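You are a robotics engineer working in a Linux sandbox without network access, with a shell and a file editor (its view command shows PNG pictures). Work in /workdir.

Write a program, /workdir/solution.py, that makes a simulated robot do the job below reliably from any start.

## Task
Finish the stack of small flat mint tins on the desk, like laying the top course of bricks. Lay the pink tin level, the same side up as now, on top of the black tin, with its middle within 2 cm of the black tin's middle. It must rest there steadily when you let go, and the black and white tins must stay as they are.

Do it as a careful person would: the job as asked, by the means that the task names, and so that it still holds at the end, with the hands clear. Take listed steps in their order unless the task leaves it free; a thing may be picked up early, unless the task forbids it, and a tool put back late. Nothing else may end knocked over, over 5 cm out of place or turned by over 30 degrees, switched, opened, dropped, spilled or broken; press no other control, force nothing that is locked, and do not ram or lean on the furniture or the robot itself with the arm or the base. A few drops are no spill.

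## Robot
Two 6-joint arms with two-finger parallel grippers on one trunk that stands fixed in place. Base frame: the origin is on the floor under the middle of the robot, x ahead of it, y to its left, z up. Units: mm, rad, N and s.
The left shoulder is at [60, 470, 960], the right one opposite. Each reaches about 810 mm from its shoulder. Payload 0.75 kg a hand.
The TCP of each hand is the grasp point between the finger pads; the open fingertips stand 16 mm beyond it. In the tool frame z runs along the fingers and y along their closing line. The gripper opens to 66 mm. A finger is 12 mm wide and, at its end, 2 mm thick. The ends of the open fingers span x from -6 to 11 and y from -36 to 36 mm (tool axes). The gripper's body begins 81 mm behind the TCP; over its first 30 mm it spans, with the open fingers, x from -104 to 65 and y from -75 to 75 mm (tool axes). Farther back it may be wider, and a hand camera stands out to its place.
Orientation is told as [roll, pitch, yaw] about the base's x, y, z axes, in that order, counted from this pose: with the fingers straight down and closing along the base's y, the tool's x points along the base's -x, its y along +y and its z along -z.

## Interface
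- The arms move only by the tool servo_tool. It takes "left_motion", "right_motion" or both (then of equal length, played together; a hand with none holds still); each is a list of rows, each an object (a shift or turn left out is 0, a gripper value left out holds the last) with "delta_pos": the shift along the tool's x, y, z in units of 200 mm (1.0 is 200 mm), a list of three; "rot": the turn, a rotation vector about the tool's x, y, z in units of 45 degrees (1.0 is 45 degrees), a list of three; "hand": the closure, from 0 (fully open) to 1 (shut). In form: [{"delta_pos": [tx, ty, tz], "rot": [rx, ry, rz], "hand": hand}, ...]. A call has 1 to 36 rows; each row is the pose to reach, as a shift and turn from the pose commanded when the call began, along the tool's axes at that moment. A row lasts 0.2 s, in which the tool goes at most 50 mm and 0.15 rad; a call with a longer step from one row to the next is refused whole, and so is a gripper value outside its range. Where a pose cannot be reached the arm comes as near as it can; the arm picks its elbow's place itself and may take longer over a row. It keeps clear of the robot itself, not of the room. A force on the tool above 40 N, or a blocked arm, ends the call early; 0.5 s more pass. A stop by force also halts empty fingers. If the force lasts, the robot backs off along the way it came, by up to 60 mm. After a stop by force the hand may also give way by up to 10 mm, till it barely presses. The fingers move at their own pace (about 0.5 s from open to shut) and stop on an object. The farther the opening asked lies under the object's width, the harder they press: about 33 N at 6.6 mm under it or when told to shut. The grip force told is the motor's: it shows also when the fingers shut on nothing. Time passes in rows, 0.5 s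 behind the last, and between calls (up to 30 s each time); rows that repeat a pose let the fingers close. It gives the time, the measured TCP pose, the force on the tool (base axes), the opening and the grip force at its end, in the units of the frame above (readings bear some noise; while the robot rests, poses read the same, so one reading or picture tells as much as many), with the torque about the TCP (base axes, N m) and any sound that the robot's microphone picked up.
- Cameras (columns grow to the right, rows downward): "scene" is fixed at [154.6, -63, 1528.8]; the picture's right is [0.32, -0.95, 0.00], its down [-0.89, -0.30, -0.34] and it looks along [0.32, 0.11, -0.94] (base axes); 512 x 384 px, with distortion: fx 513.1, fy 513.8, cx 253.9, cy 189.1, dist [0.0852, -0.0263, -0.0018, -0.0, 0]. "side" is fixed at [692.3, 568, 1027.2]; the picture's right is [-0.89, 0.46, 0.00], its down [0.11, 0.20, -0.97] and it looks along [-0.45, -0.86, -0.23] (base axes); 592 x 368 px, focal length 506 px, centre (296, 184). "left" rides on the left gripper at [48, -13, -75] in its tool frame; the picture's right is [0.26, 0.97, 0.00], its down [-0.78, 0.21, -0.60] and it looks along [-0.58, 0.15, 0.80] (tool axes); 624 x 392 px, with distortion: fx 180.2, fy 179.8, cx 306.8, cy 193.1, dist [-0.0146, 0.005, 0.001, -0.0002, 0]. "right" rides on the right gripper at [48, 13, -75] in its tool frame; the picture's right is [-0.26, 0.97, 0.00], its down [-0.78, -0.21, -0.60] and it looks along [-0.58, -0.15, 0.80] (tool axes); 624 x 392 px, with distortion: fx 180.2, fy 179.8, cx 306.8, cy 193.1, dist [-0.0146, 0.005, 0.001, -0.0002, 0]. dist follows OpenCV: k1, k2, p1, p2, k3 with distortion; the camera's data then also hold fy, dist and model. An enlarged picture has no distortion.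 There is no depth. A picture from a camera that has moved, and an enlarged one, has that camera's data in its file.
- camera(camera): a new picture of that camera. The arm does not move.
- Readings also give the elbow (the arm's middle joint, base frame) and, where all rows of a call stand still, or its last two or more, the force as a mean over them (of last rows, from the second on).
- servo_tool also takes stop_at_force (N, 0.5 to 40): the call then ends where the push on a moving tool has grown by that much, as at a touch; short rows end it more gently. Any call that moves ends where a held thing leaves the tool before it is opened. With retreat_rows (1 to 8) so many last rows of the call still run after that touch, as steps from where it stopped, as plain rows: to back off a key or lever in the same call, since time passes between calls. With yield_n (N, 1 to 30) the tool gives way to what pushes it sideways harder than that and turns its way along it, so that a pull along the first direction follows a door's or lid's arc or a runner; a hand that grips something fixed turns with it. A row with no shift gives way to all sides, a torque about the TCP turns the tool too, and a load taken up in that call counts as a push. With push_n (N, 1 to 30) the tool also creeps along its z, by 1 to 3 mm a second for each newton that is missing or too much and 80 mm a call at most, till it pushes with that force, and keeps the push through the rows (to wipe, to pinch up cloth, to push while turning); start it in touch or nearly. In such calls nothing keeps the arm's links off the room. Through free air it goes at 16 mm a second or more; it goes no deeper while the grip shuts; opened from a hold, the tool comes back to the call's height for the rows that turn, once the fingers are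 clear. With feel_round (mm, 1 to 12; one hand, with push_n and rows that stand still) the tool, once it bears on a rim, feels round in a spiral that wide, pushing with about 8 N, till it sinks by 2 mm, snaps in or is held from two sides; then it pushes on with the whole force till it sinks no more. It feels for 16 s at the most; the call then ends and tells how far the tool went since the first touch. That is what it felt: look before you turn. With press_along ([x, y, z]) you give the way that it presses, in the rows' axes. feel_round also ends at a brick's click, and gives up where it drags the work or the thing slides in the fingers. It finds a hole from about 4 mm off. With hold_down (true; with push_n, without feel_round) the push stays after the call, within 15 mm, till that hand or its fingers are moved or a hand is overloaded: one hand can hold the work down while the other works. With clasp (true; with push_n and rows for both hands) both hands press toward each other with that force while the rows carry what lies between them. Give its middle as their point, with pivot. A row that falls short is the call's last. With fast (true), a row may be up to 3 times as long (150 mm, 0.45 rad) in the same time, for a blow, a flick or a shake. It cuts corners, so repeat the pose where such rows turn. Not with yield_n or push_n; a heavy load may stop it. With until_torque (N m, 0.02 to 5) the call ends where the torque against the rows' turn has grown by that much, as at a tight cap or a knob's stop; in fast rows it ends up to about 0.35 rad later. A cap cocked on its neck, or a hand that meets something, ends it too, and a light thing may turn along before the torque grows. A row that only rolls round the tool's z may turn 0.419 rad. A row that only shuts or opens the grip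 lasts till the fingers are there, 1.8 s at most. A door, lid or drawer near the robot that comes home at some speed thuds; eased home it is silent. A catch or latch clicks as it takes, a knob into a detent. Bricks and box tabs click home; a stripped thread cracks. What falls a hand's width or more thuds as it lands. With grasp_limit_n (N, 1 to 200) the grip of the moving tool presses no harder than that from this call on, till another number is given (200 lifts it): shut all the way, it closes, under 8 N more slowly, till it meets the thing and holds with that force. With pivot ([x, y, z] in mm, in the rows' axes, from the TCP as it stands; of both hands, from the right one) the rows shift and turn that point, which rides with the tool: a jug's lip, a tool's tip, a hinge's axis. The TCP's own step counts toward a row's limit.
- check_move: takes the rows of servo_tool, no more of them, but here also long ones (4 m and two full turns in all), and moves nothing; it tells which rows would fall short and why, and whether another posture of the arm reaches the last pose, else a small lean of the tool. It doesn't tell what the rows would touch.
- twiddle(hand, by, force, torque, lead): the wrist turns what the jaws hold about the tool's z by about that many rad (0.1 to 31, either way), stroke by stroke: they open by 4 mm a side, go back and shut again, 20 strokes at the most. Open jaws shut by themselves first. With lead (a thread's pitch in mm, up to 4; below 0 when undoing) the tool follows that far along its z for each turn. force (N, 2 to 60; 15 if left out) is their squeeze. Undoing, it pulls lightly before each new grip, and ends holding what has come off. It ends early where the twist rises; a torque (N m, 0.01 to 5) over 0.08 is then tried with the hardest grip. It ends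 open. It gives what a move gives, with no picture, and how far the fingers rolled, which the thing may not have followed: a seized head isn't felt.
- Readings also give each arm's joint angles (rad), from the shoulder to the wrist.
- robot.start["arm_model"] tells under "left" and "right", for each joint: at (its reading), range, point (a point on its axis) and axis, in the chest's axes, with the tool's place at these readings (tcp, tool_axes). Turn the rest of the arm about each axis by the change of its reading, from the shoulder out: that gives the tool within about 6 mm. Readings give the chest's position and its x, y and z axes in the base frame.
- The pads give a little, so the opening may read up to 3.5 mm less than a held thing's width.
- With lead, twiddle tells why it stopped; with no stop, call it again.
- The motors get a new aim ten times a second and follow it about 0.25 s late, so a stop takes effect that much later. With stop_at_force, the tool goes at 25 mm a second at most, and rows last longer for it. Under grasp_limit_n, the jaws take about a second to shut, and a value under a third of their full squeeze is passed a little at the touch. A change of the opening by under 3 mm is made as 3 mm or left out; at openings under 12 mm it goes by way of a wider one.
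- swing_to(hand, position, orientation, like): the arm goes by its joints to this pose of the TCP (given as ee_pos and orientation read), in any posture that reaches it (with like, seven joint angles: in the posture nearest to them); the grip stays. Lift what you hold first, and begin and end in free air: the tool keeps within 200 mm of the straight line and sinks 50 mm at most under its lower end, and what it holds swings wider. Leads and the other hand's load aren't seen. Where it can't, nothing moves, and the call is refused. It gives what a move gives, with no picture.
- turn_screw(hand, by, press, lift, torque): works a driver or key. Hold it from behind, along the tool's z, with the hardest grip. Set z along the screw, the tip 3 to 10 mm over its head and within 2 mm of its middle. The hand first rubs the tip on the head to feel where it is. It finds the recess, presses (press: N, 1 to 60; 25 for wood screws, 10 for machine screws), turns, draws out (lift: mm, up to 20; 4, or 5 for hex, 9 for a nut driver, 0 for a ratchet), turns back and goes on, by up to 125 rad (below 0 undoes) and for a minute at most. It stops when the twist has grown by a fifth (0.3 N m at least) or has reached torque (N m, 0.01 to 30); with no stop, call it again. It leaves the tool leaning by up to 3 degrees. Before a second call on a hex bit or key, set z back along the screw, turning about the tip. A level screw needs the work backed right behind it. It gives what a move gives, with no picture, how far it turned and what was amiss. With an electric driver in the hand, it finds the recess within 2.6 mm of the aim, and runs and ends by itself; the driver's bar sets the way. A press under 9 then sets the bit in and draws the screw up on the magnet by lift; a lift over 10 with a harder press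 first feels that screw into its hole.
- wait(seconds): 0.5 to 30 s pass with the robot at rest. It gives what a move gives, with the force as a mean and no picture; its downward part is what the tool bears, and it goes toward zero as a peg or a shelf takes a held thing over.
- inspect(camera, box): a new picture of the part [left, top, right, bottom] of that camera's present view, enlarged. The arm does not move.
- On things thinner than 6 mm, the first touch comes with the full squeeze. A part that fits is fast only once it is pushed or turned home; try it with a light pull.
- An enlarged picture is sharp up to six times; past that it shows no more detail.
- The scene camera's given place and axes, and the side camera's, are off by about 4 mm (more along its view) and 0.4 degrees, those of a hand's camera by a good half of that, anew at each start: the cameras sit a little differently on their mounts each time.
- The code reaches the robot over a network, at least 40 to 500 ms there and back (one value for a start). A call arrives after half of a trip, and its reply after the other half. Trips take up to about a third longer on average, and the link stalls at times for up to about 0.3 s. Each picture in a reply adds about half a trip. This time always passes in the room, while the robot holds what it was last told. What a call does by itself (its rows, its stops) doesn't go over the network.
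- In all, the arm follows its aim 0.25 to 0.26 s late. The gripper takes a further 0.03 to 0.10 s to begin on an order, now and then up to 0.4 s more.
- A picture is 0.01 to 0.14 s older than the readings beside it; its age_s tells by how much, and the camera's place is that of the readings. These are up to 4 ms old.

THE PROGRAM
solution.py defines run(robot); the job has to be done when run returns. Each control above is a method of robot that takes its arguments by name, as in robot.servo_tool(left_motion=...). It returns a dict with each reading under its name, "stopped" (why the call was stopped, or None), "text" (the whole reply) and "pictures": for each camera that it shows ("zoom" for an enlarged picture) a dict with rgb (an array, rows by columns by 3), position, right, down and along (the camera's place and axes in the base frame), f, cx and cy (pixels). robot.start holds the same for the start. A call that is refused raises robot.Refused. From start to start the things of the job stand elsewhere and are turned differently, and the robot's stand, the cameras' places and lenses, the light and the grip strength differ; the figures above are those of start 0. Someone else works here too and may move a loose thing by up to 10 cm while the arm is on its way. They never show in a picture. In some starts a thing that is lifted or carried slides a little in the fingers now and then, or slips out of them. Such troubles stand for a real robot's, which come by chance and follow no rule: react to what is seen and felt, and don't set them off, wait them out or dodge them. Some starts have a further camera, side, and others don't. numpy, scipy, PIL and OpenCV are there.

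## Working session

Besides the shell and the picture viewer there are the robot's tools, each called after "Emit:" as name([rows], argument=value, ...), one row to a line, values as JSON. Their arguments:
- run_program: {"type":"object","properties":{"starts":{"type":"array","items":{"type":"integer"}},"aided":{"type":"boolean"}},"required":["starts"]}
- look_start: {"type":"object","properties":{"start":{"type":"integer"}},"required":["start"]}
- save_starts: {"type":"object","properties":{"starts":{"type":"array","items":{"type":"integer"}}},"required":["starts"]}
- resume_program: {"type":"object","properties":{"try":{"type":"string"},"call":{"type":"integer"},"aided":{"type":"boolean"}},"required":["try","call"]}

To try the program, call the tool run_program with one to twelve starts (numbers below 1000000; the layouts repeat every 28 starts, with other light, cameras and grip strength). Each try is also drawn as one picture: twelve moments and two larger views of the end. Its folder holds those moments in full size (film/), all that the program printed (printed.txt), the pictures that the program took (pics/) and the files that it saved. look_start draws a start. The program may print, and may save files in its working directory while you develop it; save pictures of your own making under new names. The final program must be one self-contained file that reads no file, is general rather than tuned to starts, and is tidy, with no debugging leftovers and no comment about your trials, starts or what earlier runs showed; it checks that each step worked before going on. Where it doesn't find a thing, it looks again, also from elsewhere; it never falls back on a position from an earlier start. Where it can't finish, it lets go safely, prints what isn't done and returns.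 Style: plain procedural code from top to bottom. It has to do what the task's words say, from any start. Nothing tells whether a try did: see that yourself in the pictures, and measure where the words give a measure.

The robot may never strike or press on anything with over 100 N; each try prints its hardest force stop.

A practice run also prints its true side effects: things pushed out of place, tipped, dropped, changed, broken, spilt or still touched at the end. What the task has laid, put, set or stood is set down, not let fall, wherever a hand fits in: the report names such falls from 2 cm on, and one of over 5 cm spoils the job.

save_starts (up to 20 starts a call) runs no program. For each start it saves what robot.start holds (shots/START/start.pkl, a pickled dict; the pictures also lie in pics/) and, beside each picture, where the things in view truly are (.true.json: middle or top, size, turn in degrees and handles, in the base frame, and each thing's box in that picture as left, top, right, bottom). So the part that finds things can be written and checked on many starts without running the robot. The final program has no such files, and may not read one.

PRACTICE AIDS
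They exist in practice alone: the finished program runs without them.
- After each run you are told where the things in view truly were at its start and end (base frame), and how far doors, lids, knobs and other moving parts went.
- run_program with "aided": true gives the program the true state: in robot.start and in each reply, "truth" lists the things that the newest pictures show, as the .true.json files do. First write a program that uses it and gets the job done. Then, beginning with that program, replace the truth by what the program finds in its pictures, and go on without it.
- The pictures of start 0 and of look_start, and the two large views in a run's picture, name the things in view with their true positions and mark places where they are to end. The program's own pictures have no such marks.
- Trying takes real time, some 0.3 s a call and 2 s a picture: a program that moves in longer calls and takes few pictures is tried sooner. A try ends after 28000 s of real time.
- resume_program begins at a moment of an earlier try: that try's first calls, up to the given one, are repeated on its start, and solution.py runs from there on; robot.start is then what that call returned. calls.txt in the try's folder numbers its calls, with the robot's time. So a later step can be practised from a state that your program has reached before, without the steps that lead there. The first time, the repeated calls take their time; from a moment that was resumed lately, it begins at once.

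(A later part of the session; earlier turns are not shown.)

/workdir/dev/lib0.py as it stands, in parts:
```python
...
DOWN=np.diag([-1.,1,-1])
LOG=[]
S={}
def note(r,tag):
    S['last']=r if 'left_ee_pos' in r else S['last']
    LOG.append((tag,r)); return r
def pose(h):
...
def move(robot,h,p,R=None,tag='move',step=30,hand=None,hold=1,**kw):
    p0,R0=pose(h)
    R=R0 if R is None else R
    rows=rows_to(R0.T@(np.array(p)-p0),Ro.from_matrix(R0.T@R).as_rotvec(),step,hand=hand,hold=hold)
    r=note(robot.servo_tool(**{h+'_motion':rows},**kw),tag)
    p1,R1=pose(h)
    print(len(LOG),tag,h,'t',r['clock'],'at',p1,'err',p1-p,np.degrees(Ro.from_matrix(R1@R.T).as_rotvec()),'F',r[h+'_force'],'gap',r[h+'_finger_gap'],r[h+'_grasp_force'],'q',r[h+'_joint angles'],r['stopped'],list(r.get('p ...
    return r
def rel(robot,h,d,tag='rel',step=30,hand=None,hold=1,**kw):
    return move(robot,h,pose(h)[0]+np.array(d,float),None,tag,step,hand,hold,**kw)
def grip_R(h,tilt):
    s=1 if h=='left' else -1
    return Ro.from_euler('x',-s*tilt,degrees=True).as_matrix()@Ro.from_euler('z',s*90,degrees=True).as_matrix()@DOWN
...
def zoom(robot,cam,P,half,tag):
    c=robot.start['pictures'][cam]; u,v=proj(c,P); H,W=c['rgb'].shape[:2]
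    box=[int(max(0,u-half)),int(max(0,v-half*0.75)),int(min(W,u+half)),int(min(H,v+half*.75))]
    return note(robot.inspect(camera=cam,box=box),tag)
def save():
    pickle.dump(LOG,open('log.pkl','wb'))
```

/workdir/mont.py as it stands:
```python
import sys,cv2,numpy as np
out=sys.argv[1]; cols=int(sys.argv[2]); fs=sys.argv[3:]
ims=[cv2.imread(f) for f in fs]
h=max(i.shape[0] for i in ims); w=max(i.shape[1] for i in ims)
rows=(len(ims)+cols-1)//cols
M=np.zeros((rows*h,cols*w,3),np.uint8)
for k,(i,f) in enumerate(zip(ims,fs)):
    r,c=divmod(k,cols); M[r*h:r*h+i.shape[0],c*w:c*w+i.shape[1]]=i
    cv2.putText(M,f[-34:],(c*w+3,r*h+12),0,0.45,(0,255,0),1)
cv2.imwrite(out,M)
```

View /workdir/runs/003_start0/film.png

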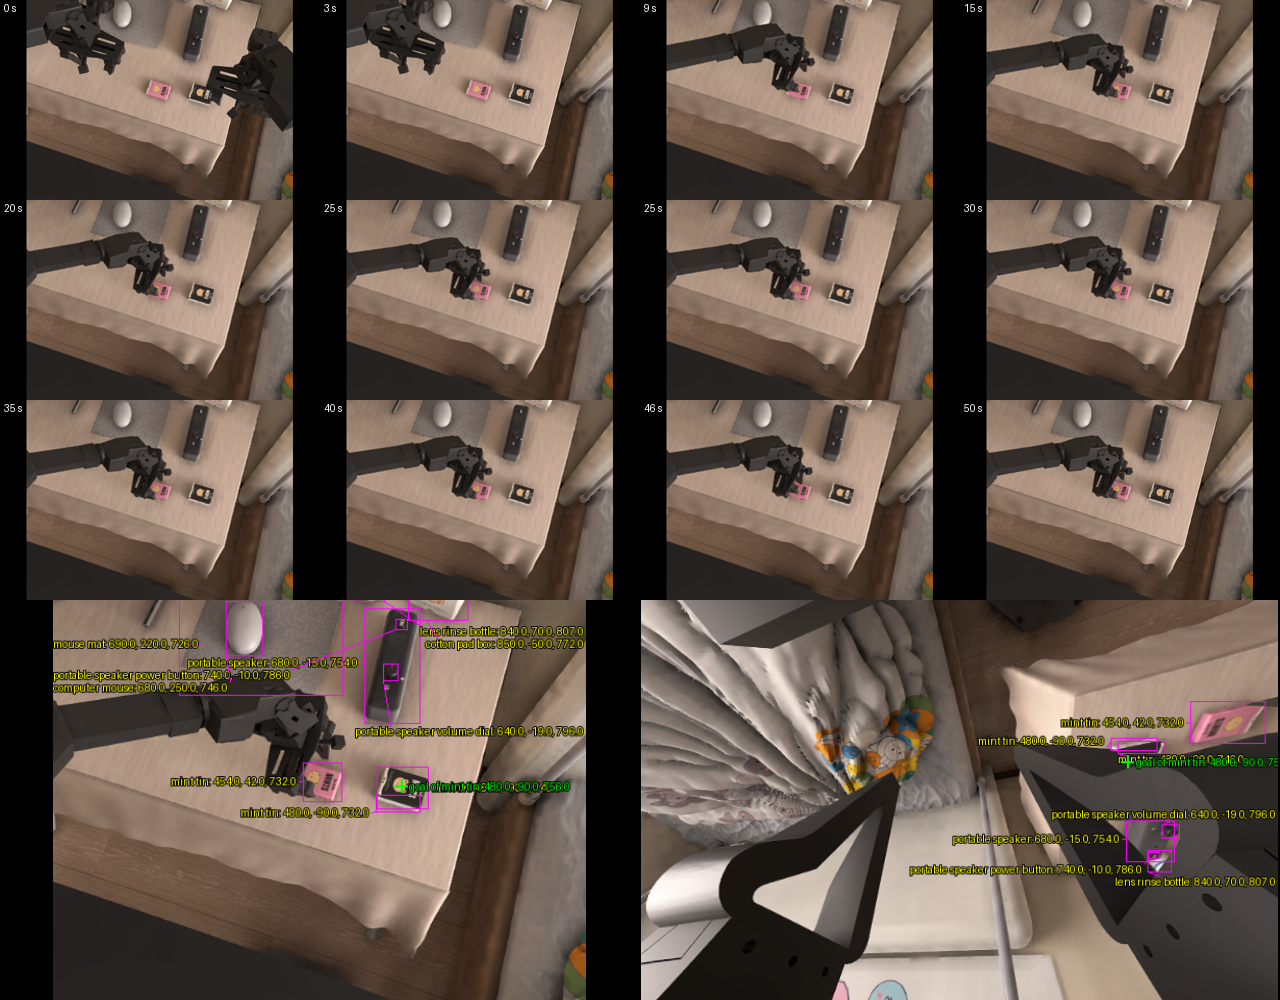

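```bash
cd /workdir; python mont.py v/a.png 3 runs/003_start0/pics/{005_left,009_left,010_zoom,011_zoom,012_zoom,015_left,016_zoom,017_zoom,053_left,056_left,058_left,060_left}.png; cat runs/003_start0/calls.txt | head -20 | cut -c1-200
```

```text
1 2.4 s servo_tool
2 2.5 s camera
3 6.2 s servo_tool
4 7.3 s servo_tool
5 7.4 s camera
6 8.9 s servo_tool
7 9.9 s servo_tool
8 10.0 s camera
9 10.2 s inspect
10 10.4 s inspect
11 10.6 s inspect
12 11.9 s servo_tool
13 12.9 s servo_tool
14 13.0 s camera
15 13.2 s inspect
16 13.4 s inspect
17 14.5 s servo_tool
18 15.5 s servo_tool
19 16.6 s servo_tool
20 17.6 s servo_tool
```

View /workdir/v/a.png

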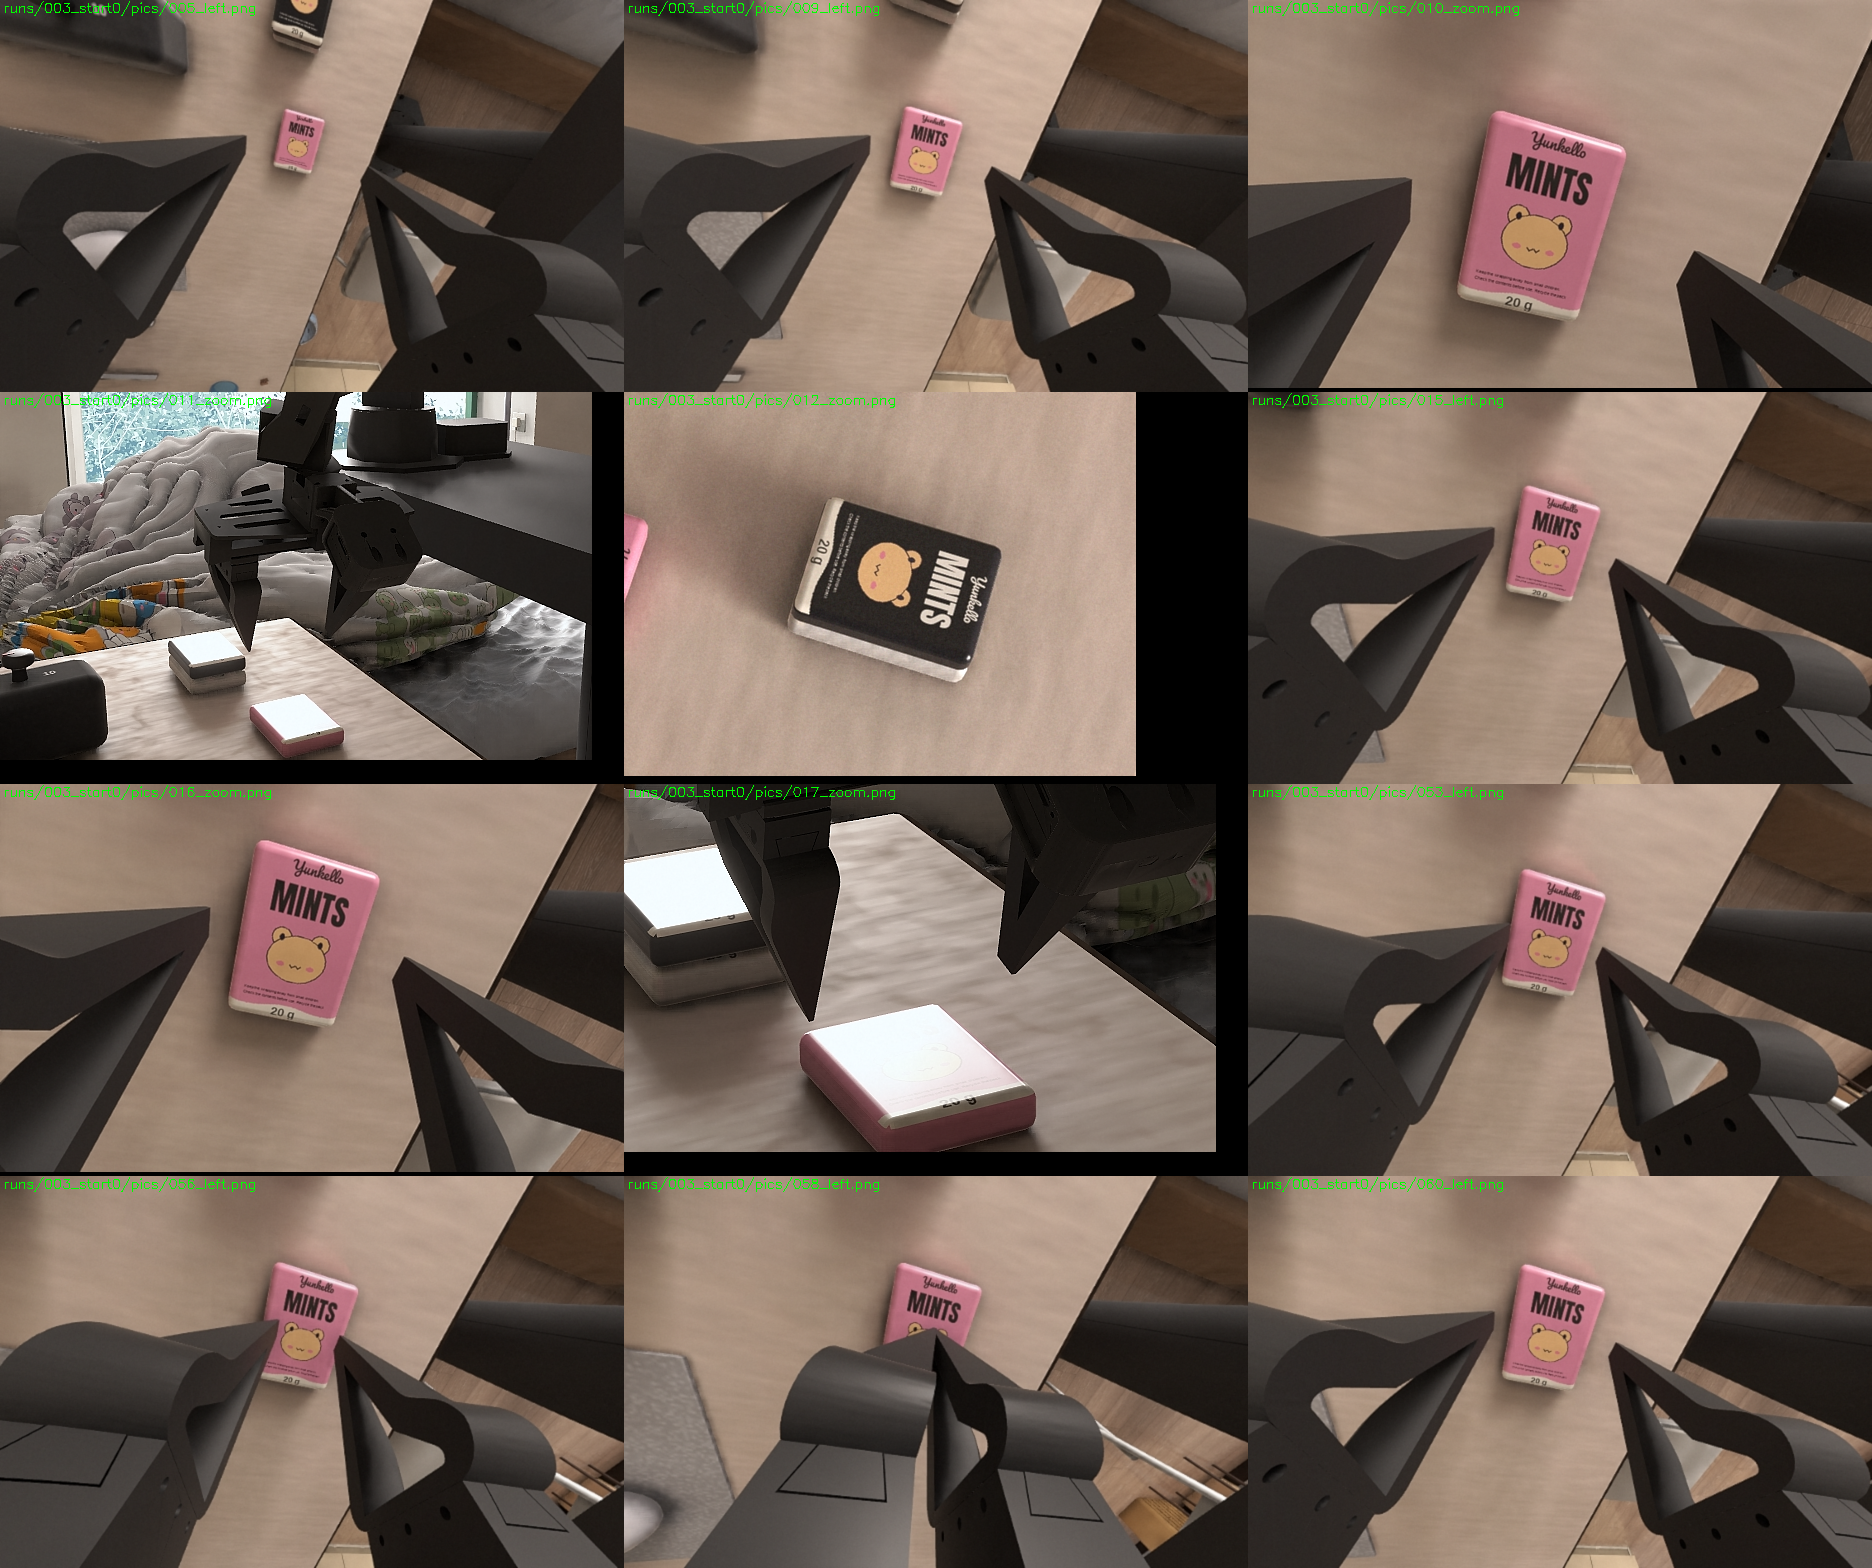

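```bash
cd /workdir; cat > dev/kin.py <<'E'
def fk(m,q):
    R=np.eye(3); t=np.zeros(3); ax=[]; pt=[]
    for j in (0,1,3,4,5,6):
        a=np.array(m['axis'][j]); a/=np.linalg.norm(a); p=np.array(m['point'][j])
        ax.append(R@a); pt.append(R@p+t)
        Rj=Ro.from_rotvec(a*(q[len(ax)-1]-m['at'][j])).as_matrix()
        t=t+R@(p-Rj@p); R=R@Rj
    P=R@np.array(m['tcp'])+t
    J=np.array([np.r_[np.cross(a,P-p),a] for a,p in zip(ax,pt)]).T
    return P+[0,0,960],R@Ro.from_matrix(np.array(m['tool_axes']).T).as_matrix(),J
def ik(m,p,R,q):
    q=np.array(q,float)
    for i in range(60):
        P,Q,J=fk(m,q)
        e=np.r_[p-P,Ro.from_matrix(R@Q.T).as_rotvec()*200]
        if np.abs(e).max()<1e-3: break
        J=J*np.r_[1,1,1,200,200,200][:,None]
        d=np.linalg.solve(J.T@J+4*np.eye(6),J.T@e); q+=d*min(1,0.3/np.abs(d).max())
    return q
def q6(r,h): return np.array(r[h+'_joint angles'])[[0,1,3,4,5,6]]
E
cat > dev/a1.py <<'E'
exec(open('dev/lib0.py').read()); exec(open('dev/kin.py').read())
L=pickle.load(open('runs/003_start0/log.pkl','rb'))
st=L[0][1]; m=st['arm_model']['left']; h='left'
def P(r): return np.array(r[h+'_ee_pos']), Ro.from_euler('xyz',r[h+'_orientation']).as_matrix()@DOWN
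pink=np.array([454,42,732.]); Rg=grip_R(h,15)
tg={3:150,4:150,6:80,7:80,12:45,13:45}
pc,Rc=P(st); last=st
for i,(tag,r) in enumerate(L):
    if 'left_ee_pos' not in r or i==0: continue
    p0,R0=P(last)
    if i in tg: dp=R0.T@(pink+[0,0,tg[i]]-p0); dR=R0.T@Rg
    elif tag.startswith('['): dp=R0.T@np.array(eval(tag)); dR=np.eye(3)
    else: dp=np.zeros(3); dR=np.eye(3)
    pc=pc+Rc@dp; Rc=Rc@dR
    q=q6(r,h); p,R,J=fk(m,q); qc=ik(m,pc,Rc,q)
    tau=J.T@np.r_[np.array(r[h+'_force'])/1000,r[h+'_wrist_torque']]
    print(i,tag.ljust(11),p-P(r)[0],'dq',np.round((q-q6(last,h))*1000).astype(int),'e',np.round((qc-q)*1000,0).astype(int),'tau',tau)
    last=r
E
python dev/a1.py
```

```text
1 move        [0.34 0.12 0.39] dq [0 0 0 0 0 0] e [ 1  2 -1  0  1 -1] tau [0.05 0.38 1.1  0.05 0.36 0.08]
3 move        [-0.14  0.28  0.02] dq [   9  433 -455  202 -164 1518] e [  4  14 -12   2  -4   7] tau [ 0.97  2.32  6.06 -0.34  4.68 -0.11]
4 move        [ 0.49  0.15 -0.06] dq [  4  16 -18  -1   0  13] e [ 3 10 -3  4 -9  4] tau [ 0.16  2.04  5.72 -0.26  4.35  0.03]
6 move        [ 0.12 -0.34  0.08] dq [   1   80   80   22 -171  -35] e [ 1 16  0  2 -3 -6] tau [-0.38 -3.84 -2.94  0.07 -0.74 -0.05]
7 move        [ 0.17 -0.15  0.36] dq [ 0  5  6  0 -3 -9] e [ 0 15  0 -2  5 -3] tau [-0.61 -2.62 -2.03  0.05 -0.69  0.05]
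12 move        [ 0.03 -0.04 -0.29] dq [ -1  55  21   4 -63 -17] e [-1 14 -4  2  3 -5] tau [ 0.24 -2.97 -1.61  0.13 -0.05 -0.06]
13 move        [ 0.16 -0.15  0.4 ] dq [ 0  5 -6  0  5  0] e [-2 11 -5  5  0 -5] tau [ 0.94  1.18  4.59 -0.13  3.24 -0.02]
17 [2, 0, 0]   [ 0.46 -0.12  0.11] dq [ -2   9 -14   0   5   0] e [-2  8 -2  5  1 -6] tau [ 1.04  1.6   5.76 -0.14  4.01  0.03]
18 [2, 0, 0]   [-0.02  0.02 -0.29] dq [ -2   5 -12   0   9   0] e [-3  8 -1  4 -2 -7] tau [ 0.78  1.22  5.42 -0.14  3.91  0.05]
19 [2, 0, 0]   [ 0.54  0.11 -0.03] dq [-3  3 -9  0  5  0] e [-2 11 -4  4 -1 -8] tau [ 0.65  2.11  6.21 -0.26  4.23  0.05]
20 [2, 0, 0]   [-0.03 -0.22  0.25] dq [ -2   5 -10   0   6   0] e [-3 12 -5  3  0 -9] tau [ 1.17  1.9   5.88 -0.06  4.08  0.07]
21 [-2, 0, 0]  [-0.03 -0.22  0.25] dq [0 0 0 0 0 0] e [ 0  6  6  4 -7 -8] tau [-0.1  -1.85 -1.47  0.17 -0.44  0.05]
22 [-2, 0, 0]  [ 0.35 -0.11  0.43] dq [ 0  0  5  0 -4  0] e [ 2  0 13  4 -9 -7] tau [-0.71 -2.82 -2.93  0.09 -1.19  0.03]
23 [-2, 0, 0]  [-0.45 -0.02  0.4 ] dq [ 2  0 14  0 -5  0] e [  3  -5  10   5 -10  -6] tau [-0.91 -1.69 -3.36 -0.   -1.98 -0.03]
24 [-2, 0, 0]  [0.27 0.37 0.37] dq [  3   0  16   0 -11   0] e [  2 -11   5   5  -5  -5] tau [-0.54 -1.92 -4.21  0.14 -2.59 -0.05]
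25 [0, 2, 0]   [ 0.49 -0.31  0.65] dq [ 0  0  7  0 -3  0] e [  0 -16   9   6  -6  -9] tau [-1.08 -1.81 -4.74  0.02 -3.07 -0.02]
26 [0, 2, 0]   [ 0.35 -0.07  0.64] dq [ 0  0 10  2 -4 -4] e [ -3 -21   9   6  -7  -9] tau [ 0.03 -1.47 -5.12  0.31 -3.44 -0.05]
27 [0, 2, 0]   [ 0.14 -0.13  0.37] dq [-3  0 11  0 -3 -5] e [ -3 -26   8   7  -8  -9] tau [-0.36 -0.41 -5.14  0.15 -3.85 -0.04]
28 [0, -2, 0]  [ 0.14 -0.13  0.37] dq [0 0 0 0 0 0] e [  0 -21  -2   6  -4  -4] tau [-0.04  2.05 -0.07 -0.19 -0.8  -0.1 ]
29 [0, -2, 0]  [ 0.09 -0.36  0.88] dq [ 0  0 -9  0  2  0] e [  3 -16  -4   4  -1   0] tau [ 0.39  4.08  4.1  -0.28  1.63 -0.02]
30 [0, -2, 0]  [0.69 0.04 0.67] dq [  1   0 -10   0   3   5] e [  4 -11  -4   3   0  -1] tau [ 0.25  3.46  4.28 -0.33  2.   -0.03]
31 [0, 0, 2]   [0.1  0.22 0.47] dq [2 0 0 0 4 2] e [  2 -15  -4   3   0  -2] tau [ 0.08  3.4   4.09 -0.26  1.89  0.02]
32 [0, 0, 2]   [0.2  0.12 0.47] dq [0 0 0 0 0 2] e [  2 -18  -4   2   3  -3] tau [-0.16  2.6   2.27 -0.21  0.66 -0.  ]
33 [0, 0, 2]   [ 0.37 -0.35  0.67] dq [ 0  0 -4  0  8  0] e [  2 -22   0   1  -1  -2] tau [-0.34  3.76  3.22 -0.32  1.03  0.07]
34 [0, 0, 2]   [0.33 0.08 0.6 ] dq [ 0  0  0 -2  4  1] e [  2 -26   1   3  -2  -2] tau [-0.62  3.82  2.85 -0.39  0.66  0.01]
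35 [0, 0, 2]   [ 0.21 -0.39  0.66] dq [0 0 0 0 2 2] e [  2 -30   1   2   0  -3] tau [ 0.12  3.18  1.66 -0.08 -0.05 -0.  ]
36 [0, 0, 2]   [ 0.33 -0.13  0.69] dq [0 0 0 0 3 0] e [  2 -33   1   2   0  -2] tau [-0.56  3.83  1.05 -0.24 -0.86  0.01]
37 [0, 0, -2]  [-0.12 -0.51  0.69] dq [2 0 0 0 0 2] e [  0 -30   1   2  -3  -5] tau [-0.04  3.77  2.33 -0.2   0.3  -0.  ]
38 [0, 0, -2]  [ 0.06 -0.46  0.68] dq [ 0  0 -2  0  0  0] e [  0 -26   2   3  -6  -6] tau [ 0.23  3.29  2.88 -0.15  1.21  0.01]
39 [0, 0, -2]  [ 0.06 -0.46  0.68] dq [0 0 0 0 0 0] e [  0 -22   2   3 -10  -7] tau [ 0.01  2.26  1.44 -0.1   0.51  0.03]
40 [0, 0, -2]  [-0.13 -0.34  0.57] dq [ 0  0 -3  0  0  0] e [  0 -18   5   4 -13  -8] tau [-0.41  2.7   3.51 -0.32  2.02  0.04]
41 [0, 0, -2]  [-0.21 -0.36  0.54] dq [ 0  0  0  0 -7  0] e [  0 -14   5   5 -10  -9] tau [-0.45  1.05 -0.48 -0.09 -0.62  0.03]
42 [0, 0, -2]  [-0.14 -0.52  0.62] dq [ 0  0  0  0 -3  0] e [  0 -11   4   5 -10 -10] tau [-0.14  2.54  3.32 -0.37  1.98 -0.01]
43 grip        [ 0.14 -0.56  0.81] dq [ 0  0 -2  0  0  0] e [  0 -11   6   5 -10 -10] tau [ 0.27  2.79  4.44 -0.26  2.69  0.02]
45 grip        [ 0.28 -0.63  0.82] dq [ 0  0  0  0 -4  0] e [  0 -11   6   5  -6 -10] tau [-1.15 -0.35 -1.44 -0.21 -0.9   0.01]
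47 grip        [ 0.09 -0.57  0.67] dq [ 0  0  0  0 -2  0] e [  0 -11   6   5  -4 -10] tau [-0.06 -0.12 -1.23  0.05 -0.78 -0.01]
49 grip        [ 0.1  -0.62  0.64] dq [ 0  0  0  2  0 -2] e [  0 -11   6   3  -4  -8] tau [-0.29  1.61  2.19 -0.21  1.1   0.01]
51 grip        [ 0.06 -0.52  0.67] dq [ 0  0  0  3 -1 -2] e [  0 -11   6   0  -3  -6] tau [-0.12 -1.43 -2.22  0.02 -1.28 -0.05]
```

```bash
cd /workdir; python - <<'E'
s=open('dev/lib0.py').read()
s=s.replace("""    r=note(robot.servo_tool(**{h+'_motion':rows},**kw),tag)
""","""    pc,Rc=S.get('cmd'+h,(p0,DOWN))
    S['cmd'+h]=(pc+Rc@R0.T@(np.array(p)-p0),Rc@R0.T@R)
    r=note(robot.servo_tool(**{h+'_motion':rows},**kw),tag)
    r['cmd']=S['cmd'+h]; r['h']=h
""")
s=s.replace("LOG.append((tag,r)); return r","r['state']={k:v for k,v in S['last'].items() if k[:4] in ('left','righ')}; LOG.append((tag,r)); return r")
open('dev/lib0.py','w').write(s)
E
cat > dev/e2.py <<'E'
def run(robot):
    note(robot.start,'start')
    def tins(r): return [np.array(t['centre']) for t in r['truth'] if t['name']=='mint tin']
    try:
        move(robot,'right',[300,-380,1000]); move(robot,'left',[300,400,1000])
        r=note(robot.camera(camera='scene'),'scene')
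        pink,black=tins(r)[:2]
        zoom(robot,'scene',pink,48,'scene pink'); zoom(robot,'scene',black,48,'scene black')
        for h,c,name,tilt in (('left',pink,'pink',28),('right',black,'black',20)):
            R=grip_R(h,tilt)
            move(robot,h,c+[0,0,150],R)
            move(robot,h,c+[0,0,100],R)
            note(robot.camera(camera=h),'full '+h)
            note(robot.inspect(camera=h,box=[150,50,462,246]),h+' '+name)
            move(robot,h,c+[0,0,65],R)
            note(robot.inspect(camera=h,box=[150,50,462,246]),h+' '+name)
            move(robot,h,c+[0,0,40],R)
            note(robot.inspect(camera=h,box=[150,50,462,246]),h+' '+name)
            note(robot.camera(camera=h),'full '+h)
            for d in [[0,0,12]]*6+[[0,0,-12]]*4+[[-8,0,0]]*3+[[8,0,0]]*3:
                rel(robot,h,d,str(d))
            rel(robot,h,[0,0,100])
            move(robot,h,[300,400 if h=='left' else -380,1000],DOWN)
    finally:
        save()
E
cat dev/lib0.py dev/e2.py > solution.py
```

```text
(no output)
```

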